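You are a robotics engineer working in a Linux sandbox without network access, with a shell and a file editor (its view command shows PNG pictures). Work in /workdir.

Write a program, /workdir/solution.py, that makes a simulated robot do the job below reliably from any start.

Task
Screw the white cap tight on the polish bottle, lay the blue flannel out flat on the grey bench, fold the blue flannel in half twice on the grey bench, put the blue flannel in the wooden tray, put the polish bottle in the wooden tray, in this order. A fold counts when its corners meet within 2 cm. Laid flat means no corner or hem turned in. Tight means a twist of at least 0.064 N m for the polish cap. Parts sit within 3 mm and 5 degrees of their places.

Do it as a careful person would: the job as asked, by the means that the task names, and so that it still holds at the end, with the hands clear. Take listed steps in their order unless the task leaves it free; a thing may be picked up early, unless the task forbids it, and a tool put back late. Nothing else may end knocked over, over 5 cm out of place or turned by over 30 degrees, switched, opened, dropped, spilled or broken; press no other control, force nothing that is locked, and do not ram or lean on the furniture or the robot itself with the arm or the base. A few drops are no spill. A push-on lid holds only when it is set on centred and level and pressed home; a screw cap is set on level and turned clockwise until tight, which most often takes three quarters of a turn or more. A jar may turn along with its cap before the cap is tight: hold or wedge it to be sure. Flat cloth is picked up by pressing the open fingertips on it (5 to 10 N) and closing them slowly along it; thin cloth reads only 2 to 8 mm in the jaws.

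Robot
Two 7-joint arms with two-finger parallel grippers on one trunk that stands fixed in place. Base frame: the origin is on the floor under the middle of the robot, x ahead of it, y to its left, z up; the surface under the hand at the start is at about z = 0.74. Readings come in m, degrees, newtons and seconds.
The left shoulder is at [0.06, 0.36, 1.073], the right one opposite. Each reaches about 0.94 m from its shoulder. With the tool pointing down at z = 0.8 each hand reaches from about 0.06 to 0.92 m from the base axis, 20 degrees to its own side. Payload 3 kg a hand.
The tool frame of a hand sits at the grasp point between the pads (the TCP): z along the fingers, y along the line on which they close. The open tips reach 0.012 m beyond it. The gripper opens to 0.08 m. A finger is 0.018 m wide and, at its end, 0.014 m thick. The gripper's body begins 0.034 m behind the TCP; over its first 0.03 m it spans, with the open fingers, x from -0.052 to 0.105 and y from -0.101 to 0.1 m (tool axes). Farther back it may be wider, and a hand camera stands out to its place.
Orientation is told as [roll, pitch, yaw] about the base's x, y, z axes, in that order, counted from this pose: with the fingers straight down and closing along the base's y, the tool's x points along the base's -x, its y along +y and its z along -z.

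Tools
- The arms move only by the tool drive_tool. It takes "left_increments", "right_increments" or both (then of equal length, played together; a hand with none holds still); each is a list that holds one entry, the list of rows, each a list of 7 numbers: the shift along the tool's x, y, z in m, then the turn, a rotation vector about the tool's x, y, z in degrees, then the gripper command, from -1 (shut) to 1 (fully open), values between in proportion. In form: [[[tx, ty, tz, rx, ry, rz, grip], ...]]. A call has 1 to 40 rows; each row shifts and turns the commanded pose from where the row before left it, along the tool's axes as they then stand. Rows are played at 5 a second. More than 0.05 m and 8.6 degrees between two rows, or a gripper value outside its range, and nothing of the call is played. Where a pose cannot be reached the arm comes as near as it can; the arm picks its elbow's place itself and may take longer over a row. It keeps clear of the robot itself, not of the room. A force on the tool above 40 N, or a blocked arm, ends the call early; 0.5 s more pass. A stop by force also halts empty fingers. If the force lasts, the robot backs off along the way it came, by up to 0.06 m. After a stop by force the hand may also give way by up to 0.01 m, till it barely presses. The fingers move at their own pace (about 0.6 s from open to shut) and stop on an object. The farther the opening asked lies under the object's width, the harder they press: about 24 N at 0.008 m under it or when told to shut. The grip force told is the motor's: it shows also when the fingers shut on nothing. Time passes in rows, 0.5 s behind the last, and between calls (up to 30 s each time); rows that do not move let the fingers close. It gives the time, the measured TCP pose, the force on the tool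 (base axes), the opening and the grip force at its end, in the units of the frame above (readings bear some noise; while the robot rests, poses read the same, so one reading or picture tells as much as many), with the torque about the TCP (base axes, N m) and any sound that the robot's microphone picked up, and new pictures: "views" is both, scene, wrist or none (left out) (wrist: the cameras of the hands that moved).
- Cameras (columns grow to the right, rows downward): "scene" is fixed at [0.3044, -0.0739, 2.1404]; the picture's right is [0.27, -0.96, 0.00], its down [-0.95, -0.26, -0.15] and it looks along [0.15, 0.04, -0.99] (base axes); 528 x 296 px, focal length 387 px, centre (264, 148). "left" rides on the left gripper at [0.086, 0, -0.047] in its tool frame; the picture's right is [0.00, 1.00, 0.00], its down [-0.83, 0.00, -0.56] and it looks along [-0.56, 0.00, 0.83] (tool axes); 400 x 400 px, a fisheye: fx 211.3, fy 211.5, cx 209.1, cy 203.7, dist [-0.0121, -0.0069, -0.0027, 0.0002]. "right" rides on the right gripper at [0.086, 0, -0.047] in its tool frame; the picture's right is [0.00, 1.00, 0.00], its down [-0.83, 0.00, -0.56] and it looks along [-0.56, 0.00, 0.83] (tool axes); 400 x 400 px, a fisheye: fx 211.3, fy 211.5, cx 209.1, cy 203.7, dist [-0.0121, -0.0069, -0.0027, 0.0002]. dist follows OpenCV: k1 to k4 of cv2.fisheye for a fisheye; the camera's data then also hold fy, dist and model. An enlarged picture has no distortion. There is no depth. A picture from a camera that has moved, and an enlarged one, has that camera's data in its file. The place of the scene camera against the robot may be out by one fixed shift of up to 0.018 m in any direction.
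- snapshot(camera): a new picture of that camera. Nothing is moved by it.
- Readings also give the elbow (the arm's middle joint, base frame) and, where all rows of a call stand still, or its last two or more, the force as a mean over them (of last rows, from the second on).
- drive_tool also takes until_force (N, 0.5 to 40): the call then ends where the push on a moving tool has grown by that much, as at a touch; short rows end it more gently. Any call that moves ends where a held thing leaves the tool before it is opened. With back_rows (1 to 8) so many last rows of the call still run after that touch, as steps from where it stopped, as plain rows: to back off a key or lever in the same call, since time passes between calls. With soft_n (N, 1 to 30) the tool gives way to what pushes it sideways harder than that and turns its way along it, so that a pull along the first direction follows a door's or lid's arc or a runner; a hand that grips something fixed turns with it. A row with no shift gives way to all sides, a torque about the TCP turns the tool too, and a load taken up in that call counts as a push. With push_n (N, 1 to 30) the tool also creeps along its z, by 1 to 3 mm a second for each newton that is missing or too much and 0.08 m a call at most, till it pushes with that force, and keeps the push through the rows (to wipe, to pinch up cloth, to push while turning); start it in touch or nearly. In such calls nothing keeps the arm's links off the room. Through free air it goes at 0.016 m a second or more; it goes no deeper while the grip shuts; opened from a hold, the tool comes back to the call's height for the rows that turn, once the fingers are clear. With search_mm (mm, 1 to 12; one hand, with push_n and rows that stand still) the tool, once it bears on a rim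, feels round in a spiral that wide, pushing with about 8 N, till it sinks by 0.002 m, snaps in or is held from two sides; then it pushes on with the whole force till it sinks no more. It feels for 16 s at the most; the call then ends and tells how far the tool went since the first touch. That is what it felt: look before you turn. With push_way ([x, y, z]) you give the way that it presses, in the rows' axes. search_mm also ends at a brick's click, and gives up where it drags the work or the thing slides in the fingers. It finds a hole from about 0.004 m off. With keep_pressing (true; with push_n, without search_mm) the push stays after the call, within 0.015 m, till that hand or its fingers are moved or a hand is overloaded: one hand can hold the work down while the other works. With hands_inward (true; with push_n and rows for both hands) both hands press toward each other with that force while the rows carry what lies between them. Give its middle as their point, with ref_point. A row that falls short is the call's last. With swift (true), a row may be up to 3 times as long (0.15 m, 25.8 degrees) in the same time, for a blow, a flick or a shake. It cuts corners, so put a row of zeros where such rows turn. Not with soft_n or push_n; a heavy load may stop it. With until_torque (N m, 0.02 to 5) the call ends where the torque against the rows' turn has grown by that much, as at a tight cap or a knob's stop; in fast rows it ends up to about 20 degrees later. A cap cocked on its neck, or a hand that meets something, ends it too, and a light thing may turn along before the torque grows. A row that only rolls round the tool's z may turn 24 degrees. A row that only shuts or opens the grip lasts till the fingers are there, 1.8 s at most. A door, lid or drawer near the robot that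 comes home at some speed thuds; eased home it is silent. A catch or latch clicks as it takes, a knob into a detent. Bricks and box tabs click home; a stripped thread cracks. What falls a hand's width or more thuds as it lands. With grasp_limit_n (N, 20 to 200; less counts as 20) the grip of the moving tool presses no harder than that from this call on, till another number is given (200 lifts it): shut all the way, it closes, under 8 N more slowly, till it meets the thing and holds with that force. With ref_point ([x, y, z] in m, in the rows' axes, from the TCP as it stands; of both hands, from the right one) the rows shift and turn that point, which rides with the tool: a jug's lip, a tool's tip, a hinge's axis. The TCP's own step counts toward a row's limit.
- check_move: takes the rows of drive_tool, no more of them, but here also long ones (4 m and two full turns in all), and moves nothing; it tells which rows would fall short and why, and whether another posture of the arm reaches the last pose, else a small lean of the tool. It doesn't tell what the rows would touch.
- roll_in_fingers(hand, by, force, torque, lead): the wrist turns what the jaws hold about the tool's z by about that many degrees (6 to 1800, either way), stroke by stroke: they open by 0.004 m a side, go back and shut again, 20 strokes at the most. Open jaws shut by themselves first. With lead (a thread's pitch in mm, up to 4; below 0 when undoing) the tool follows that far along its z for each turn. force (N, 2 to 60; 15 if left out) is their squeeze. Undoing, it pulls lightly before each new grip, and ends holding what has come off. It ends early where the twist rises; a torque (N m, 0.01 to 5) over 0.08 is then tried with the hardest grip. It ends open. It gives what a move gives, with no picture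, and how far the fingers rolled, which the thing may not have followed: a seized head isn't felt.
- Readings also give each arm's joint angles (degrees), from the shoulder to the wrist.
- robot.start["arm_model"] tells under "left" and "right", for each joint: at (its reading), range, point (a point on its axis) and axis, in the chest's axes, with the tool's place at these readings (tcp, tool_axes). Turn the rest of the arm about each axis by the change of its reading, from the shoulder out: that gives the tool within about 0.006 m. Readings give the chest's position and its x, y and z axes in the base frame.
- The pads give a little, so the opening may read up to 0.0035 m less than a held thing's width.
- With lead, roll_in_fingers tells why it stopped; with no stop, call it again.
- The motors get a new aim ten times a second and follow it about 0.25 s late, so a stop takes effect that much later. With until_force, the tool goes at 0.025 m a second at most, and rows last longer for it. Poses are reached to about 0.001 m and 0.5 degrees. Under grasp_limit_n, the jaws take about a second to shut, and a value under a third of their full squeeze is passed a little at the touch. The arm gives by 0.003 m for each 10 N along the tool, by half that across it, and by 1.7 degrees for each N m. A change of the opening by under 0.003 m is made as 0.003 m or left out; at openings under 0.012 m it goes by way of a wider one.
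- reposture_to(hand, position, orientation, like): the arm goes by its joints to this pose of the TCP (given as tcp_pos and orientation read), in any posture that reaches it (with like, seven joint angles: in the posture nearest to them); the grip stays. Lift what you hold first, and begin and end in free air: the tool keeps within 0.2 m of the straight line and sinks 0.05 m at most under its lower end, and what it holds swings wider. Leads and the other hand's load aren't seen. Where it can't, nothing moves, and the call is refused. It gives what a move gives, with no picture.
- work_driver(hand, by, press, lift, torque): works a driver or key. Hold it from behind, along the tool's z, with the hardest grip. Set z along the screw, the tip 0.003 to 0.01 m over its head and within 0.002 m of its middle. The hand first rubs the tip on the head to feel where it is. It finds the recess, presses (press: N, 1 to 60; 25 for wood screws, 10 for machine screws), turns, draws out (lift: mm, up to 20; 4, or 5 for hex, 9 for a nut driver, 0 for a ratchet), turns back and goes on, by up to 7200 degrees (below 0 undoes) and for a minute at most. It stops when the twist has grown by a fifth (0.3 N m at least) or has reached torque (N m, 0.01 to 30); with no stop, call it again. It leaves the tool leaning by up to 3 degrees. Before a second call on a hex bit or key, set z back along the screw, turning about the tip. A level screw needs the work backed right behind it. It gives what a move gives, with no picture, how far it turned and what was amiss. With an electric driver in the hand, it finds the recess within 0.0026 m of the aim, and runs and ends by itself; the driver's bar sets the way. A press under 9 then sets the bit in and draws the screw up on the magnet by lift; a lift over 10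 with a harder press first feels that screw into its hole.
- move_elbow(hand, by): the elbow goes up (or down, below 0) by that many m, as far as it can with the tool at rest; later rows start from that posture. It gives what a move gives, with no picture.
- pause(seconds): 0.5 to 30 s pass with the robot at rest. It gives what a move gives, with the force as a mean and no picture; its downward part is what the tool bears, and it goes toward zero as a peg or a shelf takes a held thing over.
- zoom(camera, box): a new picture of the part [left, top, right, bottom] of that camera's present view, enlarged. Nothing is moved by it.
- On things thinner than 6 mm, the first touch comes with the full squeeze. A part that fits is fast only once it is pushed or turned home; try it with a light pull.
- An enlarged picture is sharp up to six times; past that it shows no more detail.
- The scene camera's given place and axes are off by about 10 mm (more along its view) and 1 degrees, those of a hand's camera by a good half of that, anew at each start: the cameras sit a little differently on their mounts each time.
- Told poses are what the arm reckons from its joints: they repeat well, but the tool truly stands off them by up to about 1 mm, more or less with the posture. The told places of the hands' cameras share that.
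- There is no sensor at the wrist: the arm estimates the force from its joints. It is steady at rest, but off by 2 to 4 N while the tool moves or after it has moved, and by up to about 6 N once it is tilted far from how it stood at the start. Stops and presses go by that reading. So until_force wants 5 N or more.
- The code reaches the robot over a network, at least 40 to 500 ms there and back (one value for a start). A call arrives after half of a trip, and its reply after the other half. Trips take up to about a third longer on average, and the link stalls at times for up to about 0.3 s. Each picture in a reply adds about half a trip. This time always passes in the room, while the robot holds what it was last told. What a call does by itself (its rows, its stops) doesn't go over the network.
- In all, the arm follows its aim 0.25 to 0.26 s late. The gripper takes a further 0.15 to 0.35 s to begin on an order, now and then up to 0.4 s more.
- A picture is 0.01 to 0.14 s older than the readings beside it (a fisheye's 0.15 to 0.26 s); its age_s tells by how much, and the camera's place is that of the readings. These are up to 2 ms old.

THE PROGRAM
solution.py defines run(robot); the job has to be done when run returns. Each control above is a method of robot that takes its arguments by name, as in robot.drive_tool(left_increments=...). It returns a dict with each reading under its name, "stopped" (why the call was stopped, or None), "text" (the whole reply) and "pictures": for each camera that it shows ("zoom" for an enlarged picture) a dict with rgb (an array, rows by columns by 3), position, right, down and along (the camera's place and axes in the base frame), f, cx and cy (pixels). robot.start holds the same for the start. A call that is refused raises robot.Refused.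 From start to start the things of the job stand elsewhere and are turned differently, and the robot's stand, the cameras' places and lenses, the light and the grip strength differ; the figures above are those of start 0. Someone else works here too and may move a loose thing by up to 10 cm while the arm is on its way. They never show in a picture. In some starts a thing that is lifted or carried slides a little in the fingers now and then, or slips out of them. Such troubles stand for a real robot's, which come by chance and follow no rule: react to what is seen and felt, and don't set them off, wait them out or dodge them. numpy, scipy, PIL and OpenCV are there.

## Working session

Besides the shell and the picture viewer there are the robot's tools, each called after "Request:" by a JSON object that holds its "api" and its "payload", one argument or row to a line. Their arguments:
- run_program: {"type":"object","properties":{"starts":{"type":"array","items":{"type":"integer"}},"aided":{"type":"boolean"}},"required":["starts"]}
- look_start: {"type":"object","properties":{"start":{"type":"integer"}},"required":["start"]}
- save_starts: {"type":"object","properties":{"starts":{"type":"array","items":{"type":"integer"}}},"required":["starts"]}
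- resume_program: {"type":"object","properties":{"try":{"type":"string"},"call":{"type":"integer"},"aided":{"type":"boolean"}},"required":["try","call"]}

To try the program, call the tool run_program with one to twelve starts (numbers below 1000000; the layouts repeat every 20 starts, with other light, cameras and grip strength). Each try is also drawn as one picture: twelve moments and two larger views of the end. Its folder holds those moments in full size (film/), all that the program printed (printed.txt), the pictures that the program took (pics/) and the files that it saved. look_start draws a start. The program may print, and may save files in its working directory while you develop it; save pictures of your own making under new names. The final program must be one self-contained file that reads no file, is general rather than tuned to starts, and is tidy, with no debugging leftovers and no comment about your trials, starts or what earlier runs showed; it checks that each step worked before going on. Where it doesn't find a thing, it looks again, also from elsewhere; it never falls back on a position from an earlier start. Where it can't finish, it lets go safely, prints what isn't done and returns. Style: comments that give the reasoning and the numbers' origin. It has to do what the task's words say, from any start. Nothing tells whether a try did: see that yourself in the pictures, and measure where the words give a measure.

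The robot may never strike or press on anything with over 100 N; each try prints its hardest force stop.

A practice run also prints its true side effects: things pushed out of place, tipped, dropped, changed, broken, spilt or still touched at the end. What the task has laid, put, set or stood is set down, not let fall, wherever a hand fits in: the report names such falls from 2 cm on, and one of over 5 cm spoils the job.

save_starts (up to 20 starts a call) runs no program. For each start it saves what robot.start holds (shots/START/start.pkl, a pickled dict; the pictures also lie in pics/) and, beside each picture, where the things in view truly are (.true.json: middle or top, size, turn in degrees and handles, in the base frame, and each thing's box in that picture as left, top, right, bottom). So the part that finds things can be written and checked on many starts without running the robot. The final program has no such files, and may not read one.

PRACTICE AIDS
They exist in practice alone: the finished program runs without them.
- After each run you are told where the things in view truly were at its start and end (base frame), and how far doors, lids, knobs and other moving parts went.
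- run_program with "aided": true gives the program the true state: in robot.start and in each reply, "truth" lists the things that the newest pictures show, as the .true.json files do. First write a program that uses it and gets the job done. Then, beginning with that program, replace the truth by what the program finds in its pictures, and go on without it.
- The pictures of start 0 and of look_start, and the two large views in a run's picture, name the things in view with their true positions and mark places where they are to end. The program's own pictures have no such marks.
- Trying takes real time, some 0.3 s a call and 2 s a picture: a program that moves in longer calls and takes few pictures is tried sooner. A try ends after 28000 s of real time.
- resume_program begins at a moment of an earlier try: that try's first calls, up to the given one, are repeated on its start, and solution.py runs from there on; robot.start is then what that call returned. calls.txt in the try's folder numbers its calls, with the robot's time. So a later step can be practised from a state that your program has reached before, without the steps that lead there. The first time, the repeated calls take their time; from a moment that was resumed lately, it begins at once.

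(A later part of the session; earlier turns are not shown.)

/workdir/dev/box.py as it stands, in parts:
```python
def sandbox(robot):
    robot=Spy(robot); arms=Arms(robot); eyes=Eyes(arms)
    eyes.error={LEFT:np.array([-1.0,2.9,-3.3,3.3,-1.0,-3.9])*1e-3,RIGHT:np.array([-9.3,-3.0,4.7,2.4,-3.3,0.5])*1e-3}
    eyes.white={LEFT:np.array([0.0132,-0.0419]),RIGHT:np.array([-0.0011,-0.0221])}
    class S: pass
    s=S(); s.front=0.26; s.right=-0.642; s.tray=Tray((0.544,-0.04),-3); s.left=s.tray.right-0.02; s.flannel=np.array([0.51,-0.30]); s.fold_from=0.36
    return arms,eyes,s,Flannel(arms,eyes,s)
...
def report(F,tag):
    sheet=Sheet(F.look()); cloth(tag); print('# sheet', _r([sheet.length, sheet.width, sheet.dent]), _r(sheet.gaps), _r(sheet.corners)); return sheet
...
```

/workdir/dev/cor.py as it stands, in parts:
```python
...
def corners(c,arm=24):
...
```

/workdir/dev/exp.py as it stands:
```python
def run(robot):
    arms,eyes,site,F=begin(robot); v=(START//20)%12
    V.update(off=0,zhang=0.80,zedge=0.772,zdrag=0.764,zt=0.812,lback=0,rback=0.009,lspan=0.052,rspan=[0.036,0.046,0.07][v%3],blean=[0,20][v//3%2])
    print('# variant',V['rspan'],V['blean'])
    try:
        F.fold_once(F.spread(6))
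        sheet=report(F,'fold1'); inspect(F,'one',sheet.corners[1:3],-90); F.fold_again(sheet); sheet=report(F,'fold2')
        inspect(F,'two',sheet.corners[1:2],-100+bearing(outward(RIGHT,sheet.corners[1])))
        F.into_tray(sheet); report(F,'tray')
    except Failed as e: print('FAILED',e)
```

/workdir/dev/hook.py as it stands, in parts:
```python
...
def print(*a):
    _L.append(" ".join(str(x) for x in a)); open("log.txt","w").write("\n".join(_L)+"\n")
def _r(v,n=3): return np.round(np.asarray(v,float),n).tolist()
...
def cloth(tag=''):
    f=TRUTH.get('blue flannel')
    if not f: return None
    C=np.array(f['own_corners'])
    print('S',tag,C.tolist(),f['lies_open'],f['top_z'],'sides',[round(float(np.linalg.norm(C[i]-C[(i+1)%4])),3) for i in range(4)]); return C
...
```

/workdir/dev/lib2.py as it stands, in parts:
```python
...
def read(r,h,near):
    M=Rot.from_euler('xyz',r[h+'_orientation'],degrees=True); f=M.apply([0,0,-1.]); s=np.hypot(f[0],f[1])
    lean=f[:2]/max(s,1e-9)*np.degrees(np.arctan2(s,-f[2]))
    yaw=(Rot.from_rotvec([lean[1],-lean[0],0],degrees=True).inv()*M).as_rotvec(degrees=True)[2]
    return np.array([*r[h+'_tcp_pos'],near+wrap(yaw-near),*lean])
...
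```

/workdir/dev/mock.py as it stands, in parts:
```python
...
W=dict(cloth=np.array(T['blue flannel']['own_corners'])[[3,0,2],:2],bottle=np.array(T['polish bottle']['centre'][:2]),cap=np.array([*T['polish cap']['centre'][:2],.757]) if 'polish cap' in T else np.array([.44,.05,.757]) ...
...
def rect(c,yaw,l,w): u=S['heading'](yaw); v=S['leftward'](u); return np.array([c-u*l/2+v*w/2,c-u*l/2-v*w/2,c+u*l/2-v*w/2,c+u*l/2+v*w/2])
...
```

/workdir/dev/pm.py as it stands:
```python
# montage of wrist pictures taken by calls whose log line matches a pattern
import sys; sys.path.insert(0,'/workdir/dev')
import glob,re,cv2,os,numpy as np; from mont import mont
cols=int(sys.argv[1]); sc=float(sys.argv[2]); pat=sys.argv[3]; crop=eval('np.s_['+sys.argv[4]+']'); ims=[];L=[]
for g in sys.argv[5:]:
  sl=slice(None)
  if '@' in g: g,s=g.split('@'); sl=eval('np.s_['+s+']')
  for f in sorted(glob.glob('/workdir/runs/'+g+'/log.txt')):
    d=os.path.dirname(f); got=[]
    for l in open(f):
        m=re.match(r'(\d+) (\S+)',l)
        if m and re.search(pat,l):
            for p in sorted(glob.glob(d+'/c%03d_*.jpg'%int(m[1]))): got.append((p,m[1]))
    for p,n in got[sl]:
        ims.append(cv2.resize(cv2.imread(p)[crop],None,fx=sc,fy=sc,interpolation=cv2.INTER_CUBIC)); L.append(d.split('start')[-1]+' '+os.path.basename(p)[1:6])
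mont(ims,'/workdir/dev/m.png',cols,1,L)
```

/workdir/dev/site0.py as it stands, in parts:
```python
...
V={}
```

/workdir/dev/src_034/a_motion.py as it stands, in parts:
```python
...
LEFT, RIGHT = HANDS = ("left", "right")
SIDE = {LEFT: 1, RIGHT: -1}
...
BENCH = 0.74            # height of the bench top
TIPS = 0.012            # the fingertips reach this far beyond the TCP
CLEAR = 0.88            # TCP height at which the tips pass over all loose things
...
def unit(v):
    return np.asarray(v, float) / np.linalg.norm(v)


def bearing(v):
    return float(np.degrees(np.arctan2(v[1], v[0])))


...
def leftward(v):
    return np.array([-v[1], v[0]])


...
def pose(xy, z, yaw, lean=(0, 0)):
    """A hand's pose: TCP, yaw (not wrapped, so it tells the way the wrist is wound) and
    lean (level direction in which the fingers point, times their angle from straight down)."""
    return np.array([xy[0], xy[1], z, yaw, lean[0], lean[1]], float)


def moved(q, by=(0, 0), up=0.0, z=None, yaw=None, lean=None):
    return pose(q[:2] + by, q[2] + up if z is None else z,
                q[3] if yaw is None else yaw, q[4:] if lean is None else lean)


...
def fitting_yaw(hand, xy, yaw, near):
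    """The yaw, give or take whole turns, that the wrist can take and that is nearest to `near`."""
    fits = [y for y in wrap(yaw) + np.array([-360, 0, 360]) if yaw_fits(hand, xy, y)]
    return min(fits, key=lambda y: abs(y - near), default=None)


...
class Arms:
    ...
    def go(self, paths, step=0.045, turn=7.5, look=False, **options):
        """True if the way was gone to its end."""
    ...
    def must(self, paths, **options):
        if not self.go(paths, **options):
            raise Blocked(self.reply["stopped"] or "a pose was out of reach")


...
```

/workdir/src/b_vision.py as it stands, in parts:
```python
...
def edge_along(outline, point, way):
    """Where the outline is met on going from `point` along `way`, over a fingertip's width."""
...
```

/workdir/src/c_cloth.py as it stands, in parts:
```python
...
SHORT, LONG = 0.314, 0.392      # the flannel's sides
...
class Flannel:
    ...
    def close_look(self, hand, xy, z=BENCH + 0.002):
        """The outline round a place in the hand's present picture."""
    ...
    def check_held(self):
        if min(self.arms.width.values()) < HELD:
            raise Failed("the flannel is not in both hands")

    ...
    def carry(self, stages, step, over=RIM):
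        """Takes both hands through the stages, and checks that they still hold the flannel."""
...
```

```bash
cd /workdir; for r in 015 016 017 018 019 020; do python3 dev/st.py "$r*" 'held|opened|fold|pinched|start|flat' | cut -c1-160; done; grep -n "def fold" -A32 runs/018_start109/solution.py | head -90
```

```text
== 015_start9
 flat    0.97 top29 z1,1,6,29 sides 317 394 296 375 w0.0 w0.0
 fold1   0.55 top34 z25,1,3,25 0-3 (-35,0) 1-2 (-280,192) w0.0 w0.0
 fold2   0.34 top54 z44,17,1,27 0-3 (-4,-10) 1-2 (-160,296) w0.0 w0.0
== 015_start29
  lift t 33.5 sim 2.9 real 16 l [0.34, -0.144, 1.11] [-135, 0, 0] err[13 (row 4: the arm would meet the other arm; short by 0.01 m and 3.0 degrees)
  lay t 35.6 sim 2.1 real 12 l [0.732, -0.144, 0.77] [-135, 11, -8] err[ (row 1: the arm would meet the other arm; short by 0.007 m and 3.0 degrees)
  open t 38.8 sim 3.2 real 13 l [0.469, -0.109, 0.985] [-65, 0, 0] err[0 (row 6: the arm would meet the other arm; short by 0.024 m and 0.0 degrees)
 flat    0.4 top60 z1,1,1,25 0-3 (14,-245) 1-2 (-99,-74) w0.0 w0.0
== 015_start49
 flat    0.96 top16 z1,1,11,13 sides 316 386 307 379 w0.0 w0.0
 fold1   0.96 top16 z1,1,11,11 sides 315 387 308 381 w0.0 w0.0
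 fold2   0.5 top47 z1,3,5,11 0-3 (-388,62) 1-2 (-16,124) w0.0 w0.0
== 015_start69
  lift t 31.6 sim 2.5 real 13 l [0.34, -0.144, 1.11] [-135, 0, 0] err[13 (row 3: the arm would meet the other arm; short by 0.01 m and 0.0 degrees)
 flat    0.55 top53 z1,1,14,6 0-3 (-284,-194) 1-2 (-248,66) w0.0 w0.0
== 015_start89
  lift t 24.3 sim 1.7 real 8 l [0.34, -0.144, 1.11] [-135, 0, 0] err[190 (row 2: the arm would meet the other arm; short by 0.01 m and 0.0 degrees)
 flat    0.25 top60 z11,3,7,19 0-3 (-25,131) 1-2 (-227,131) w0.0 w0.0
== 015_start109
 flat    0.97 top15 z1,1,8,5 sides 315 387 308 384 w0.0 w0.0
 fold1   0.55 top27 z24,1,5,1 0-3 (-39,12) 1-2 (-249,226) w0.0 w0.0
 fold2   0.34 top53 z24,18,4,1 0-3 (-30,12) 1-2 (-157,252) w0.0 w0.0
== 016_start9
 start   0.97 top29 z1,1,6,29 sides 317 394 296 375
 held    0.96 top31 z1,1,4,31 sides 309 394 294 373 w0.0 w0.0
 opened  0.98 top22 z1,1,5,22 sides 313 394 298 384 w0.0 w0.0
 fold1   0.98 top27 z1,1,5,27 sides 310 392 296 379 w0.0 w0.0
== 017_start49
 start   0.96 top16 z1,1,11,13 sides 316 386 307 379
 held    0.97 top15 z1,1,11,12 sides 304 388 307 378 w0.0 w0.0
 opened  0.98 top11 z1,1,10,11 sides 304 388 311 376 w0.0 w0.0
 fold1   0.98 top10 z1,1,10,10 sides 304 388 309 380 w0.0 w0.0
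== 018_start109
 start   0.97 top15 z1,1,8,5 sides 315 387 308 384
 held    0.57 top33 z1,4,8,8 0-3 (-275,-143) 1-2 (-79,18) w0.0 w0.0
 opened  0.57 top33 z1,4,7,1 0-3 (-273,-147) 1-2 (-81,15) w0.0 w0.0
  wipe t 68.1 sim 2.0 real 10 l [0.804, -0.16, 0.85] [-139, 33, -23] err (row 4: the arm is stretched; short by 0.007 m and 2.0 degrees)
 fold1   0.56 top32 z1,4,7,3 0-3 (-273,-149) 1-2 (-58,16) w0.0 w0.0
== 019_start0
== 020_start5
  FAILED no corners
== 020_start34
  21 hang_and_lay:570 t53+3.4(14) l[0.269, -0.142, 0.988][0, 0, 135] w2. (row 6: joint 2, 4 at its end (1 is at the shoulder); short by 0.005 m and 0.0 degrees)
  FAILED a pose was out of reach
== 020_start48
  14 hang_and_lay:538 t27+1.5(8) r[0.407, -0.12, 0.772][-1, -6, 70] w2.2 (row 4: the arm would meet the other arm; short by 0.008 m and 6.0 degrees)
  FAILED a pose was out of reach
== 020_start75
  40 take:482 t94+5.8(24) l[0.46, -0.075, 0.951][0, 0, -161] w34.0 F[1,  (row 24: the arm would meet the other arm; short by 0.013 m and 5.0 degrees)
  FAILED a pose was out of reach
== 020_start85
  FAILED no corners
== 020_start114
  21 hang_and_lay:570 t49+3.3(14) l[0.27, -0.143, 0.987][0, 0, 135] w2.6 (row 6: joint 2, 4 at its end (1 is at the shoulder); short by 0.006 m and 0.0 degrees)
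  FAILED a pose was out of reach
```

```bash
cd /workdir; python3 dev/pm.py 4 0.95 'scoop|into_tray' ':,:' '040_start730' '040_start897' '040_start932'; grep -E "scoop|into_tray" runs/040_start897/log.txt runs/040_start730/log.txt | cut -c1-220
```

```text
runs/040_start897/log.txt:89 scoop:1067 t236+3.3(5) r[0.596, -0.205, 0.83][-6, 0, -1] w54.7 F[1, -3, 2]  
runs/040_start897/log.txt:90 scoop:1072 t237+1.1(1) r[0.597, -0.208, 0.775][-7, 0, -2] w54.7 F[-1, -1, 2]  
runs/040_start897/log.txt:91 scoop:1073 t240+2.9(8) r[0.598, -0.208, 0.757][-7, 0, -1] w54.7 F[-2, -3, 2] stopped in row 11 (right hand): the force on the tool changed by as much as was asked; the commanded pose now  
runs/040_start897/log.txt:92 scoop:1077 t244+4.2(18) r[0.597, -0.236, 0.755][-7, 0, -2] w9.1 F[0, 1, 7]  
runs/040_start897/log.txt:93 scoop:1078 t245+1.1(6) r[0.597, -0.236, 0.772][0, 0, -1] w8.0 F[-1, -2, 0]  
runs/040_start897/log.txt:S scoop [[0.703, -0.356, 0.741], [0.682, -0.356, 0.741], [0.664, -0.37, 0.741], [0.667, -0.368, 0.742]] 0.26 0.783 sides [0.021, 0.023, 0.004, 0.038]
runs/040_start897/log.txt:94 into_tray:1100 t248+3.3(16) r[0.597, -0.124, 0.812][0, 0, -1] w8.0 F[0, -3, 0]  
runs/040_start897/log.txt:95 into_tray:1102 t252+3.5(19) r[0.601, 0.012, 0.77][0, 0, -1] w8.0 F[-1, -3, 2]  
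runs/040_start897/log.txt:96 into_tray:1104 t255+3.1(9) r[0.601, 0.032, 0.88][0, 0, -1] w36.1 F[-2, 0, 0]  
runs/040_start730/log.txt:99 scoop:1067 t254+3.5(5) r[0.431, -0.201, 0.829][-6, 0, 33] w55.1 F[-2, 1, 2]  
runs/040_start730/log.txt:100 scoop:1072 t255+1.1(2) r[0.431, -0.203, 0.775][-7, 0, 32] w55.1 F[-2, 1, 1]  
runs/040_start730/log.txt:101 scoop:1073 t258+2.9(7) r[0.431, -0.202, 0.757][-7, 0, 32] w55.1 F[0, 0, 2] stopped in row 11 (right hand): the force on the tool changed by as much as was asked; the commanded pose now  
runs/040_start730/log.txt:102 scoop:1077 t262+4.2(18) r[0.446, -0.226, 0.758][-7, 0, 32] w8.0 F[-2, 1, 9]  
runs/040_start730/log.txt:103 scoop:1078 t263+1.7(9) r[0.446, -0.226, 0.776][0, 0, 32] w4.1 F[-1, 0, 2]  
runs/040_start730/log.txt:S scoop [[0.471, -0.383, 0.761], [0.468, -0.39, 0.741], [0.462, -0.399, 0.745], [0.454, -0.389, 0.751]] 0.25 0.781 sides [0.021, 0.012, 0.014, 0.021]
runs/040_start730/log.txt:104 into_tray:1100 t267+3.5(18) r[0.473, -0.125, 0.812][0, 0, -3] w4.1 F[-2, 0, 0]  
runs/040_start730/log.txt:105 into_tray:1102 t270+3.3(18) r[0.506, 0.001, 0.771][0, 0, -3] w4.1 F[-1, 0, 2]  
runs/040_start730/log.txt:106 into_tray:1104 t273+3.1(10) r[0.508, 0.02, 0.88][0, 0, -3] w36.0 F[-1, 0, 0]  
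```

View /workdir/dev/m.png

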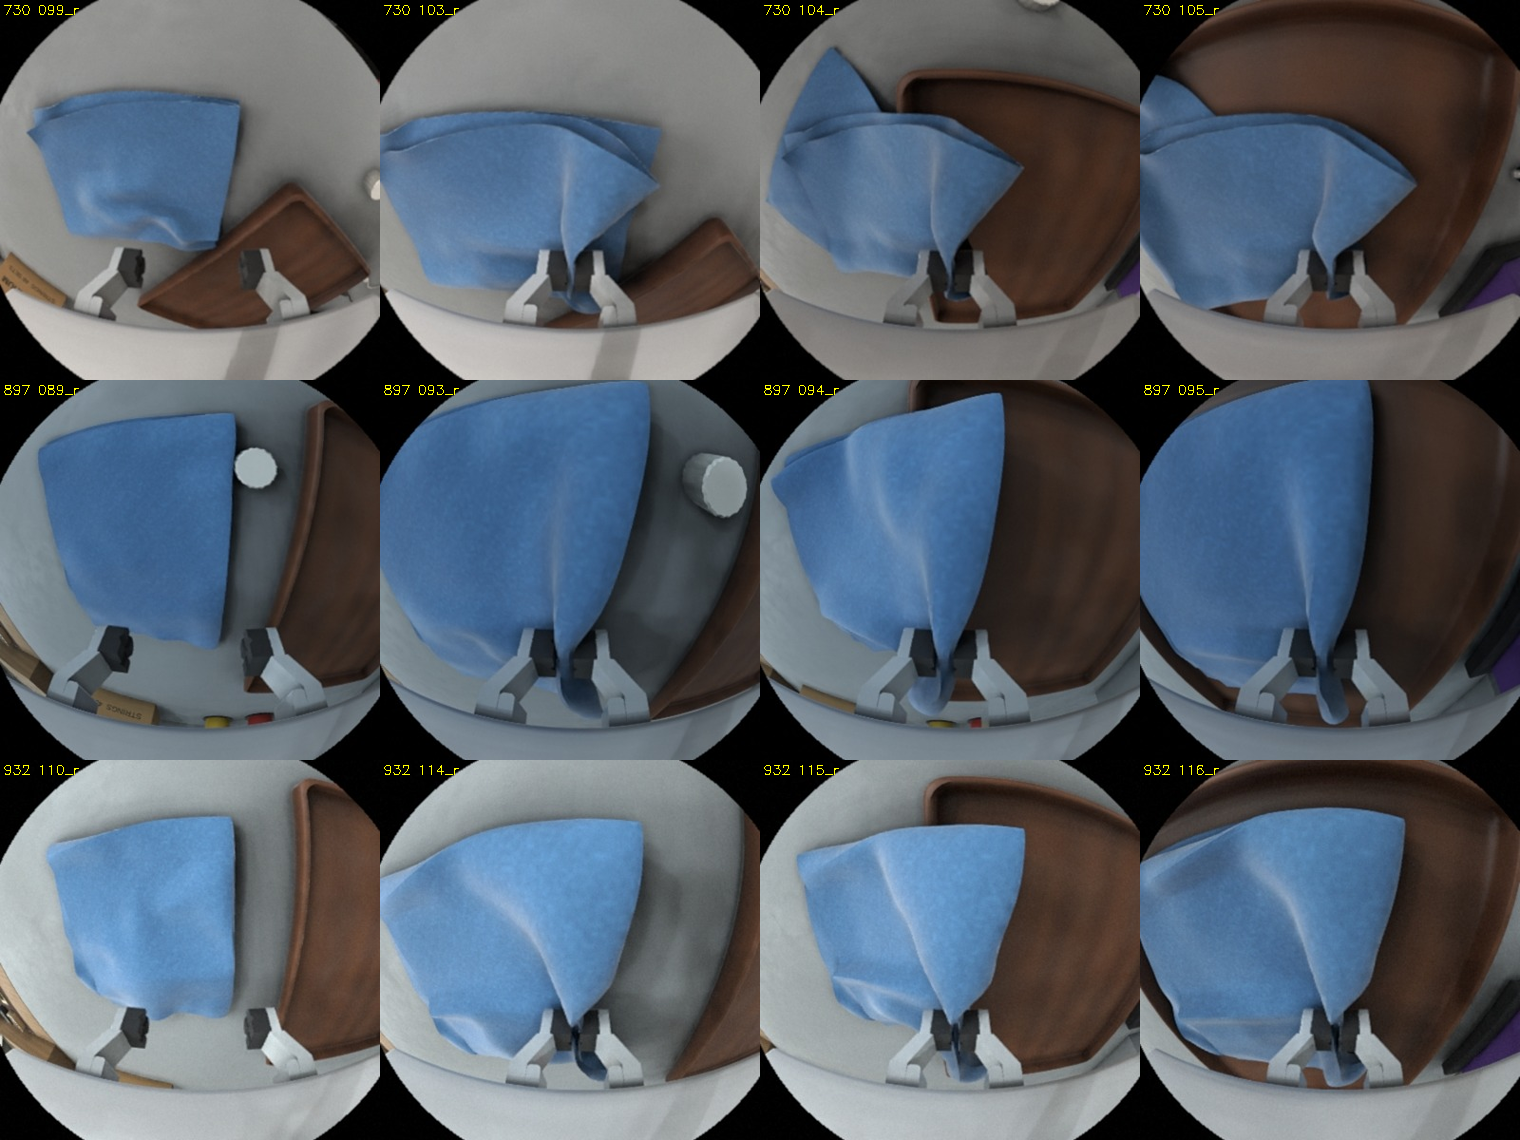

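```bash
cd /workdir; cat dev/mock.py; cp -r src dev/src_040; cp dev/exp.py dev/exp040.py
```

```text
# kinematic stand-in for smoke tests: python3 dev/mock.py START
import sys,os,pickle,numpy as np,cv2
sys.path.insert(0,'/workdir/dev'); from lay import truth
from scipy.spatial.transform import Rotation as Rot
START=int(sys.argv[1]); d=f'/tmp/mock/start{START}'; os.makedirs(d,exist_ok=True); os.chdir(d)
S={}; exec(compile(open('/workdir/solution.py').read(),'solution.py','exec'),S)
T=truth(START%20); st=pickle.load(open(f'/workdir/shots/{START%20}/start.pkl','rb'))
W=dict(cloth=np.array(T['blue flannel']['own_corners'])[[3,0,2],:2],bottle=np.array(T['polish bottle']['centre'][:2]),cap=np.array([*T['polish cap']['centre'][:2],.757]) if 'polish cap' in T else np.array([.44,.05,.757]),capped=False,turned=0)
tray=S['Tray'](T['care tray']['top'][:2],T['care tray']['yaw']+90); front=T['grey bench']['top'][0]-.435
def rect(c,yaw,l,w): u=S['heading'](yaw); v=S['leftward'](u); return np.array([c-u*l/2+v*w/2,c-u*l/2-v*w/2,c+u*l/2-v*w/2,c+u*l/2+v*w/2])
def render(p,n):
    px=np.stack(np.meshgrid(np.arange(n),np.arange(n)),-1); q=(px-[p['cx'],p['cy']])/p['f']
    if p.get('model'): r=np.linalg.norm(q,axis=-1,keepdims=True)+1e-9; v=np.dstack([q/r*np.sin(r),np.cos(r)])
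    else: v=np.dstack([q,np.ones((n,n))])
    v=v@np.array([p['right'],p['down'],p['along']]); at=lambda z:p['position'][:2]+v[...,:2]*((z-p['position'][2])/np.minimum(v[...,2:],-1e-3))
    im=np.full((n,n,3),120,'u1'); im[at(.74)[...,0]<front]=(50,40,35); im[tray.outside(at(.765))<0]=(85,55,42)
    xy=at(.742); C=W['cloth']; sd=np.array([(xy-a)@S['leftward'](b-a) for a,b in zip(C,np.roll(C,-1,0))]); im[((sd>0).all(0)|(sd<0).all(0))&(xy[...,0]>front)]=(50,85,130)
    im[np.linalg.norm(at(W['cap'][2])-W['cap'][:2],axis=-1)<.0125]=215
    for z in np.arange(.74,.826,.004): im[np.linalg.norm(at(z)-W['bottle'],axis=-1)<.021]=(95,45,12)
    im[np.linalg.norm(at(.845)-W['bottle'],axis=-1)<.011]=(95,45,12)
    im[np.linalg.norm(at(.848 if W['capped'] else .8455)-W['bottle'],axis=-1)<(.0125 if W['capped'] else .0082)]=215
    return im
class Robot:
    class Refused(Exception): pass
    def __init__(s):
        s.t=0; s.p={h:np.array(st[h+'_tcp_pos']) for h in S['HANDS']}; s.R={h:np.diag([-1.,1,-1]) for h in s.p}; s.w={h:.08 for h in s.p}; s.yaw={h:0. for h in s.p}; s.held={h:None for h in s.p}
        s.start=dict(st,**s.reply([])); s.start['pictures']=st['pictures']
    def cam(s,h):
        R=s.R[h]; return dict(position=s.p[h]+R@[.086,0,-.047],right=R@[0,1,0],down=R@[-.829,0,-.559],along=R@[-.559,0,.829],f=211.,fy=211.,cx=205.,cy=203.,dist=[0,0,0,0],model='fisheye')
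    def reply(s,views,stopped=None,text=''):
        r=dict(time_s=s.t,stopped=stopped,text=text,pictures={})
        for h in s.p:
            r[h+'_tcp_pos']=s.p[h].copy(); r[h+'_orientation']=Rot.from_matrix(s.R[h]@np.diag([-1.,1,-1])).as_euler('xyz',degrees=True); r[h+'_width']=max(s.w[h],{'cap':.024,'bottle':.041,None:.003}[s.held[h]])
            r[h+'_grasp_force']=0; r[h+'_contact_force']=[0,0,0]; r[h+'_ft_torque']=[0,0,0]
            j=S['SIDE'][h]*(s.yaw[h]-S['bearing'](S['outward'](h,s.p[h]))); r[h+'_joint angles']=[0]*6+[j]
            if not -209<j<119: print('JOINT7',h,round(j),sys._getframe(5).f_code.co_name)
            if h in views: c=s.cam(h); r['pictures'][h]=dict(c,rgb=render(c,400))
        C=W['cloth'] if len(W['cloth'])==4 else W['cloth'][[0,1,2,2]]
        r['truth']=[v for k,v in T.items() if k!='blue flannel']+[dict(T['blue flannel'],own_corners=np.c_[C,[.741]*4].tolist())]
        return r
    def drive_tool(s,views=None,**k):
        hs=[h for h in s.p if h+'_increments' in k]; stop=None
        for h in hs:
            rows=k[h+'_increments'][0]; assert 0<len(rows)<=40; s.t+=.2*len(rows)/len(hs)+.5
            for r in rows:
                r=np.array(r); assert np.linalg.norm(r[:3])<=.05 and abs(r[6])<=1+1e-9 and (np.linalg.norm(r[3:6])<=8.6 or (np.linalg.norm(np.r_[r[:3]*100,r[3:5]])<1e-3 and abs(r[5])<=24)),r
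                s.p[h]=s.p[h]+s.R[h]@r[:3]; s.R[h]=s.R[h]@Rot.from_rotvec(r[3:6],degrees=True).as_matrix(); s.yaw[h]-=r[5]; s.w[h]=(r[6]+1)*.04
                onb=np.linalg.norm(s.p[h][:2]-W['bottle'])<.008; floor=.752
                if s.w[h]<.02 and not s.held[h]:
                    if onb and s.p[h][2]<.83: s.held[h]='bottle'
                    elif np.linalg.norm(s.p[h]-W['cap'])<.012: s.held[h]='cap'
                if s.w[h]>{'cap':.026,'bottle':.043,None:0}[s.held[h]]: s.held[h]=None
                if s.held[h]=='bottle': W['bottle']=s.p[h][:2].copy(); floor=.815+.005*(tray.outside(W['bottle'])<0)
                if s.held[h]=='cap' and not W['capped']:
                    W['cap']=s.p[h]+[0,0,.002]
                    if onb and s.p[h][2]<.852: W['capped']=True
                if W['capped']: W['cap']=np.append(W['bottle'],.848)
                if onb and s.held[h]=='cap': floor=.8505 if W['turned']<200 else .8475; W['turned']+=r[5]
                elif onb and s.w[h]<.01 and not s.held[h]: floor=.861
                if s.p[h][2]<floor and (k.get('until_force') or k.get('push_n')):
                    s.p[h][2]=floor
                    if k.get('until_force'): stop='the push grew'; break
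        return s.reply(hs if views else [],stop)
    def check_move(s,**k): return dict(text='ok')
    def snapshot(s,camera): return s.reply([camera]) if camera!='scene' else dict(s.reply([]),pictures=st['pictures'])
    def pause(s,seconds): return s.reply([])
    def zoom(s,camera,box):
        c=s.cam(camera); q=(np.array([box[0]+box[2],box[1]+box[3]])/2-[c['cx'],c['cy']])/211; r=np.linalg.norm(q)+1e-9
        a=np.append(q/r*np.sin(r),np.cos(r))@np.array([c['right'],c['down'],c['along']]); rt=S['unit'](np.cross(c['down'],a))
        z=dict(position=c['position'],along=a,right=rt,down=np.cross(a,rt),cx=250.,cy=250.,f=250/np.tan((box[2]-box[0])/2/211)); return dict(s.reply([]),pictures={'zoom':dict(z,rgb=render(z,500))})
F=S['Flannel']; R=Robot()
def after(name,fn):
    old=getattr(F,name)
    def new(self,*a,**k): r=old(self,*a,**k); fn(self,*a); return r
    setattr(F,name,new)
after('bring_near',lambda f,c:W.update(cloth=W['cloth']+R.p['right'][:2]-c.tip))
after('hang_and_lay',lambda f,a,b:W.update(cloth=rect((R.p['left']+R.p['right'])[:2]/2-[.196,0],0,.389,.311)))
after('draw_on',lambda f,s,by:W.update(cloth=W['cloth']+[by,0]))
after('fold_once',lambda f,*a:W.update(cloth=rect(f.middle,86,.196,.311)))
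after('fold_again',lambda f,*a:W.update(cloth=rect(f.middle,0,.157,.196)))
after('slide',lambda f,s,m,t:W.update(cloth=rect(m,t,.157,.196)))
after('into_tray',lambda f,*a:W.update(cloth=rect(f.middle,S['bearing'](tray.along),.157,.196)))
S['run'](R); print(START,'t=%.0f'%R.t)
if os.path.exists('log.txt'): print(*[l[:150] for l in open('log.txt').read().split('\n') if l.startswith(tuple(sys.argv[2:]) or ('FAILED','Not'))],sep='\n')
```

```bash
cd /workdir; cat > dev/end.py <<'EOF'
def square_corner(outline, guess, a, b):
    inside = guess + 0.03 * (a + b)
    return edge_along(outline, inside, -a) + edge_along(outline, inside, -b) - inside
def sweep_up(self, hand, corner, inward, across, span, tilt, lean):
    arms = self.arms
    sine = np.sin(np.radians(tilt))
    z = BENCH + TIPS + (span / 2 + 0.014) * sine
    offset = inward * (span / 2 - 0.005 - TIPS * sine) + V['aside'] * across
    yaw = fitting_yaw(hand, corner, bearing(across), -90*SIDE[hand])
    leans = inward * tilt + across * lean
    above = pose(corner + offset, 0.83, yaw, leans)
    here = arms.pose[hand]
    arms.must({hand: [(moved(here, z=max(here[2], CLEAR)), span), moved(above, -0.05 * across, z=max(CLEAR, min(here[2], 0.93))), above]}, turn=8.4, look=True)
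    corner = square_corner(self.close_look(hand, corner, BENCH + 0.003), corner, inward, across)
    q = pose(corner + offset, z, yaw, leans)
    arms.must({hand: [moved(q, up=0.04), moved(q, up=0.012)]})
    arms.go({hand: [moved(q, up=-0.008)]}, step=0.002, until_force=5)
    here, count = arms.pose[hand], int(span / 0.004)
    sweep = [(moved(here, inward * span / 2 * k / count, up=-span / 2 * sine * k / count), span * (1 - k / count))
             for k in range(count + 1)]
    arms.go({hand: [None] * 2 + sweep + [None] * 2}, push_n=7, look=True)
    print('# swept', hand, _r(corner), arms.width[hand]); cloth('swept')
    return corner
def fold_end(self, sheet):
    arms, site, ahead, left = self.arms, self.site, sheet.ahead, sheet.left
    span = V['span']
    corner = sweep_up(self, RIGHT, sheet.corners[1], ahead, left, span, V['tilt'], 0)
    grip = {RIGHT: (arms.pose[RIGHT][:2] - corner) @ np.c_[ahead, left]}
    arms.must({RIGHT: [moved(arms.pose[RIGHT], up=0.025, lean=(0, 0)), moved(arms.pose[RIGHT], up=0.03, lean=26 * left)]})
    sweep_up(self, LEFT, sheet.corners[0], ahead, -left, span, V['tilt'], 11)
    grip[LEFT] = (arms.pose[LEFT][:2] - corner) @ np.c_[ahead, left]
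    arms.must({LEFT: [moved(arms.pose[LEFT], up=0.03, lean=-18 * left)]})
    self.check_held()
    print('# grip', grip)
    yaws = {h: arms.pose[h][3] - bearing(left) for h in HANDS}
    def stage(corner, inward, left, along, z, pitch=0):
        return {h: pose(corner + (grip[h][0] + along) * inward + grip[h][1] * left, z, yaws[h] + bearing(left), -SIDE[h] * 18 * left + pitch * inward) for h in HANDS}
    held = grip[RIGHT][0]; r = SHORT / 2 - held; z0 = BENCH + TIPS
    X, Y = np.array([1.0, 0]), np.array([0, 1.0])
    if V['mode'] == 'S':
        y = site.left - 0.23; free = SHORT - held
        at = lambda x, z, pitch=0: stage(np.array([x - held, y]), X, Y, 0, z, pitch)
        x = max(site.front - 0.03, 0.235)
        self.carry([stage(corner, ahead, left, 0, 0.85), at(x, 0.95, -15), at(x, z0 + free + 0.005, -15)], 0.03)
        hem = site.front + V['hem']
        self.carry([at(x, z0 + free - 0.08, -20), at(x + 0.04, z0 + 0.13, -15), at(site.front + 0.14, z0 + 0.09), at(hem + 0.23, z0 + 0.09)], 0.02, BENCH)
        target, inward, left = np.array([hem, y]), X, Y
        self.carry([stage(target, inward, left, r + 0.01, z0 + 0.9 * r)], 0.02, BENCH)
    else:
        self.carry([stage(corner, ahead, left, r * (1 - np.cos(a)), z0 + max(0.03, 0.9 * r * np.sin(a))) for a in np.radians([30, 60, 90])], 0.02)
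        target, inward = sheet.corners[2], -ahead
    for angles in ([70, 45], [25, 0]):
        found = {h: square_corner(self.close_look(h, g, BENCH + 0.003), g, inward, -SIDE[h] * left) for h, g in ((RIGHT, target), (LEFT, target + 0.196 * left))}
        target, left = found[RIGHT], unit(found[LEFT] - found[RIGHT])
        inward = leftward(left) * np.sign(leftward(left) @ inward)
        print('# target', _r(found[RIGHT]), _r(found[LEFT]))
        self.carry([stage(target, inward, left, r * (1 - np.cos(a)) + V['short'], max(V['zrel'], z0 + 0.9 * r * np.sin(a))) for a in np.radians(angles)], 0.015, BENCH)
    here = dict(arms.pose)
    arms.must({h: [(None, 0.08)] * 4 for h in HANDS}, look=True); cloth('opened')
    if V['wipe']:
        arms.must({h: [moved(here[h], z=V['wipe'], lean=-SIDE[h] * 16 * left), moved(here[h], -0.1 * inward, z=V['wipe'], lean=-SIDE[h] * 16 * left)] for h in HANDS}, step=0.01, look=True); cloth('wiped')
    arms.must({h: [moved(arms.pose[h], z=CLEAR)] for h in HANDS})
    self.middle, self.radius = target + 0.08 * inward + 0.1 * left, 0.15
EOF
cat > dev/exp.py <<'EOF'
def run(robot):
    arms,eyes,site,F=sandbox(robot); n=int(_re.findall(r"(\d+)_start",_os.getcwd())[-1]) if '_start' in _os.getcwd() else int(_os.environ.get('N',41))
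    V.update(span=0.046,tilt=3,aside=0.02,mode='S' if n%2 else 'C',hem=0.06,short=0.0,zrel=0.775,wipe=0 if n%2 else 0.762)
    print('# variant',V)
    try:
        sheet=report(F,'fold1'); fold_end(F,sheet); sheet=report(F,'fold2')
    except Failed as e: print('FAILED',e)
EOF
cat > dev/mk.sh <<'EOF'
cd /workdir; cat src/a_motion.py src/b_vision.py src/c_cloth.py dev/hook.py dev/site0.py dev/box.py dev/end.py dev/exp.py > solution.py; python3 -c "import ast;ast.parse(open('solution.py').read())"
python3 dev/names.py solution.py
EOF
sh dev/mk.sh; python3 - <<'EOF'
import re
s=open('/workdir/dev/mock.py').read()
s=s.replace("S['run'](R);","if os.environ.get('BOX'): W['cloth']=rect(np.array([0.51,-0.30]),0,.314,.196)\nS['run'](R);")
open('/workdir/dev/mock.py','w').write(s)
EOF
BOX=1 N=42 python3 dev/mock.py 290 FAILED '#'; BOX=1 N=41 python3 dev/mock.py 290 FAILED '#'
```

```text
290 t=50
# variant {'span': 0.046, 'tilt': 3, 'aside': 0.02, 'mode': 'C', 'hem': 0.06, 'short': 0.0, 'zrel': 0.775, 'wipe': 0.762}
# sheet [0.31, 0.193, 0.001] [0.001, 0.001, 0.002, 0.002] [[0.366, -0.208], [0.366, -0.4], [0.676, -0.401], [0.676, -0.208]]
# swept right [0.358, -0.39] 0.003
# swept left [0.355, -0.204] 0.003
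# grip {'right': array([0.04037197, 0.02      ]), 'left': array([0.03719214, 0.16596926])}
# target [0.668, -0.388] [0.671, -0.203]
# target [0.667, -0.389] [0.671, -0.205]
# sheet [0.309, 0.193, 0.001] [0.002, 0.0, 0.002, 0.001] [[0.36, -0.194], [0.361, -0.386], [0.67, -0.387], [0.67, -0.194]]
290 t=40
# variant {'span': 0.046, 'tilt': 3, 'aside': 0.02, 'mode': 'S', 'hem': 0.06, 'short': 0.0, 'zrel': 0.775, 'wipe': 0}
# sheet [0.31, 0.193, 0.001] [0.001, 0.001, 0.002, 0.002] [[0.366, -0.208], [0.366, -0.4], [0.676, -0.401], [0.676, -0.208]]
# swept right [0.358, -0.39] 0.003
# swept left [0.355, -0.204] 0.003
# grip {'right': array([0.04037197, 0.02      ]), 'left': array([0.03719214, 0.16596926])}
FAILED an edge of the flannel is not to be seen
```

Request:
{"api": "resume_program", "payload": {
  "try": "033_start290",
  "call": 72,
  "aided": true
}}

```text
start 290: the program ran to its end; ended at 214 s after 15 calls; force stops 0; side effects: care flannel is still touched; picture: runs/041_start290/film.png
truly, at the start (base frame, m): polish bottle middle [0.317, 0.033, 0.792], turned -2.0 degrees; polish cap middle [0.322, -0.068, 0.748], turned -65.0 degrees; blue flannel middle [0.526, -0.468, 0.763], its own corners [[0.434, -0.427, 0.75], [0.52, -0.465, 0.741], [0.678, -0.508, 0.741], [0.493, -0.341, 0.741]], 29% lying open; grey bench top [0.695, 0.068, 0.74], turned -90.0 degrees; care tray top [0.544, -0.04, 0.745], turned -93.0 degrees; white power plug middle [0.413, 0.131, 0.745], turned -168.0 degrees; black power plug middle [0.463, 0.138, 0.745], turned -170.0 degrees; orange patch plug middle [0.363, 0.172, 0.746], turned -160.0 degrees; wooden tray middle [0.544, -0.04, 0.752], turned -93.0 degrees; white power lead middle [0.413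, 0.24, 0.742]; blue patch plug middle [0.313, 0.255, 0.746], turned -162.0 degrees; orange patch lead middle [0.363, 0.275, 0.743]; black power lead middle [0.463, 0.29, 0.742]
truly, at the end (base frame, m): polish bottle middle [0.317, 0.033, 0.792], turned -2.0 degrees; polish cap middle [0.322, -0.068, 0.748], turned -65.0 degrees; blue flannel middle [0.466, -0.305, 0.776], its own corners [[0.485, -0.413, 0.839], [0.338, -0.373, 0.741], [0.328, -0.355, 0.745], [0.486, -0.398, 0.843]], 27% lying open; grey bench top [0.695, 0.068, 0.74], turned -90.0 degrees; care tray top [0.544, -0.04, 0.745], turned -93.0 degrees; wooden tray middle [0.544, -0.04, 0.752], turned -93.0 degrees
```

Request:
{"api": "resume_program", "payload": {
  "try": "033_start290",
  "call": 72,
  "aided": true
}}

```text
start 290: the program ran to its end; ended at 194 s after 8 calls; force stops 0; side effects: care flannel is still touched; picture: runs/042_start290/film.png
truly, at the start (base frame, m): polish bottle middle [0.317, 0.033, 0.792], turned -2.0 degrees; polish cap middle [0.322, -0.068, 0.748], turned -65.0 degrees; blue flannel middle [0.526, -0.468, 0.763], its own corners [[0.434, -0.427, 0.75], [0.52, -0.465, 0.741], [0.678, -0.508, 0.741], [0.493, -0.341, 0.741]], 29% lying open; grey bench top [0.695, 0.068, 0.74], turned -90.0 degrees; care tray top [0.544, -0.04, 0.745], turned -93.0 degrees; white power plug middle [0.413, 0.131, 0.745], turned -168.0 degrees; black power plug middle [0.463, 0.138, 0.745], turned -170.0 degrees; orange patch plug middle [0.363, 0.172, 0.746], turned -160.0 degrees; wooden tray middle [0.544, -0.04, 0.752], turned -93.0 degrees; white power lead middle [0.413, 0.24, 0.742]; blue patch plug middle [0.313, 0.255, 0.746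], turned -162.0 degrees; orange patch lead middle [0.363, 0.275, 0.743]; black power lead middle [0.463, 0.29, 0.742]
truly, at the end (base frame, m): polish bottle middle [0.317, 0.033, 0.792], turned -2.0 degrees; polish cap middle [0.322, -0.068, 0.748], turned -65.0 degrees; blue flannel middle [0.51, -0.304, 0.749], its own corners [[0.392, -0.382, 0.761], [0.653, -0.404, 0.743], [0.666, -0.395, 0.741], [0.379, -0.361, 0.767]], 45% lying open; grey bench top [0.695, 0.068, 0.74], turned -90.0 degrees; care tray top [0.544, -0.04, 0.745], turned -93.0 degrees; wooden tray middle [0.544, -0.04, 0.752], turned -93.0 degrees
```

```bash
cd /workdir; ls -lt runs | head -4; python3 dev/st.py '04[12]*' '.' '.' | cut -c1-200
```

```text
total 792
drwxr-xr-x 4 agent agent 4096 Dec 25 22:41 042_start290
drwxr-xr-x 4 agent agent 4096 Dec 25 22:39 041_start290
drwxr-xr-x 4 agent agent 4096 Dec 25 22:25 040_start862
== 041_start290
  # variant {'span': 0.046, 'tilt': 3, 'aside': 0.02, 'mode': 'S', 'hem': 0.06, 'short': 0.0, 'zrel': 0.775, 'wipe': 0}
 fold1   0.5 top18 z1,2,1,1 0-3 (-10,-7) 1-2 (-11,-9) w30.2
  # sheet [0.318, 0.198, 0.001] [0.001, 0.006, 0.009, 0.0] [[0.361, -0.19], [0.348, -0.391], [0.67, -0.4], [0.674, -0.205]]
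  # swept right [0.351, -0.388] 0.0078
 swept   0.47 top20 z5,2,1,4 0-3 (-1,-15) 1-2 (-10,-8)
  # swept left [0.382, -0.218] 0.0029
 swept   0.43 top53 z24,2,1,30 0-3 (-2,-14) 1-2 (-9,-8)
  # grip {'right': array([0.04137624, 0.02070193]), 'left': array([0.06532641, 0.14981897])}
 carry   0.08 top298 z274,2,1,277 0-3 (-1,-15) 1-2 (5,-16) w2.6 w3.2
 carry   0.33 top110 z85,1,4,89 (0,-15) (-209,24) (-220,42) at (549,-397) MAX 241 w2.6 w3.2
 carry   0.27 top124 z99,1,5,103 (-1,-15) (-148,24) (-158,42) at (486,-397) MAX 191 w2.6 w3.2
  FAILED an edge of the flannel is not to be seen
== 042_start290
  # variant {'span': 0.046, 'tilt': 3, 'aside': 0.02, 'mode': 'C', 'hem': 0.06, 'short': 0.0, 'zrel': 0.775, 'wipe': 0.762}
 fold1   0.5 top18 z1,2,1,1 0-3 (-10,-7) 1-2 (-11,-9) w30.2
  # sheet [0.318, 0.198, 0.001] [0.001, 0.006, 0.009, 0.0] [[0.361, -0.19], [0.348, -0.391], [0.67, -0.4], [0.674, -0.206]]
  # swept right [0.352, -0.387] 0.0046
 swept   0.48 top27 z2,2,1,1 0-3 (5,-13) 1-2 (-10,-8)
  FAILED an edge of the flannel is not to be seen
```

```bash
cd /workdir; cut -c1-230 runs/041_start290/log.txt | grep -v '^S'; grep -v '^S' runs/042_start290/log.txt | cut -c1-200 | tail -8; python3 dev/pm.py 4 0.95 'sweep_up|carry' ':,:' '041_start290' '042_start290'
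```

```text
# variant {'span': 0.046, 'tilt': 3, 'aside': 0.02, 'mode': 'S', 'hem': 0.06, 'short': 0.0, 'zrel': 0.775, 'wipe': 0}
1 survey:629 t174+1.4(2) r[0.495, -0.299, 1.115][0, 0, 176] w30.2 F[0, 0, -1]  
# sheet [0.318, 0.198, 0.001] [0.001, 0.006, 0.009, 0.0] [[0.361, -0.19], [0.348, -0.391], [0.67, -0.4], [0.674, -0.205]]
3 sweep_up:1187 t179+4.8(5) r[0.366, -0.372, 0.83][3, 0, 88] w46.4 F[-1, 0, 0]  
4 sweep_up:1190 t181+1.8(2) r[0.369, -0.368, 0.767][-3, 0, 88] w46.4 F[1, 0, 0]  
5 sweep_up:1191 t183+2.4(5) r[0.369, -0.368, 0.754][-3, 0, 88] w46.4 F[0, 1, 6] stopped in row 8 (right hand): the force on the tool changed by as much as was asked; the commanded pose now l 
6 sweep_up:1195 t187+4.1(14) r[0.393, -0.369, 0.755][-3, 0, 88] w7.8 F[-3, 1, 6]  
# swept right [0.351, -0.388] 0.0078
7 fold_end:1203 t189+1.9(7) r[0.393, -0.37, 0.783][0, -26, 88] w3.5 F[0, 1, -2]  
8 sweep_up:1187 t194+4.5(15) l[0.377, -0.211, 0.83][3, -11, -92] w45.8 F[1, 0, 0]  
9 sweep_up:1190 t195+1.4(5) l[0.399, -0.238, 0.767][3, -11, -92] w45.8 F[2, 1, 1]  
10 sweep_up:1191 t197+2.2(8) l[0.399, -0.238, 0.758][3, -11, -92] w45.8 F[0, 1, 1] stopped in row 8 (left hand): the force on the tool changed by as much as was asked; the commanded pose now li 
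11 sweep_up:1195 t201+4.1(18) l[0.422, -0.241, 0.757][3, -11, -93] w2.9 F[-1, 0, 8]  
# swept left [0.382, -0.218] 0.0029
12 fold_end:1206 t203+1.2(5) l[0.422, -0.24, 0.782][0, -18, -93] w2.6 F[0, 2, 0]  
# grip {'right': array([0.04137624, 0.02070193]), 'left': array([0.06532641, 0.14981897])}
13 carry:961 t206+3.5(20) l[0.259, -0.266, 1.031][-15, -18, -88] w2.6 F[0, 2, 0] r[0.235, -0.395, 1.03][16, -18, 88] w3.2 F[0, 0, -1]  
14 carry:961 t212+6.0(30) l[0.573, -0.266, 0.841][0, -18, -90] w2.6 F[1, 0, 0] r[0.55, -0.395, 0.842][0, -18, 90] w3.2 F[0, 0, -2]  
15 carry:961 t214+1.9(8) l[0.511, -0.266, 0.856][0, -18, -90] w2.6 F[1, 2, 0] r[0.487, -0.395, 0.856][0, -18, 90] w3.2 F[1, 0, -3]  
FAILED an edge of the flannel is not to be seen
3 sweep_up:1187 t179+4.8(4) r[0.366, -0.372, 0.83][3, 0, 88] w46.4 F[-2, 0, 0]  
4 sweep_up:1190 t181+1.6(2) r[0.37, -0.368, 0.766][-3, 0, 88] w46.4 F[0, 0, 0]  
5 sweep_up:1191 t183+2.3(5) r[0.369, -0.369, 0.754][-3, 0, 88] w46.4 F[0, -1, 3] stopped in row 8 (right hand): the force on the tool changed by as much as was asked; the commanded pose now l 
6 sweep_up:1195 t187+4.2(13) r[0.393, -0.369, 0.755][-3, 0, 88] w4.6 F[-2, 0, 5]  
# swept right [0.352, -0.387] 0.0046
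7 fold_end:1203 t189+1.8(6) r[0.393, -0.37, 0.782][-1, -26, 88] w2.6 F[0, 1, -2]  
8 sweep_up:1187 t193+4.5(15) l[0.378, -0.211, 0.829][3, -11, -92] w45.8 F[2, 1, 1]  
FAILED an edge of the flannel is not to be seen
```

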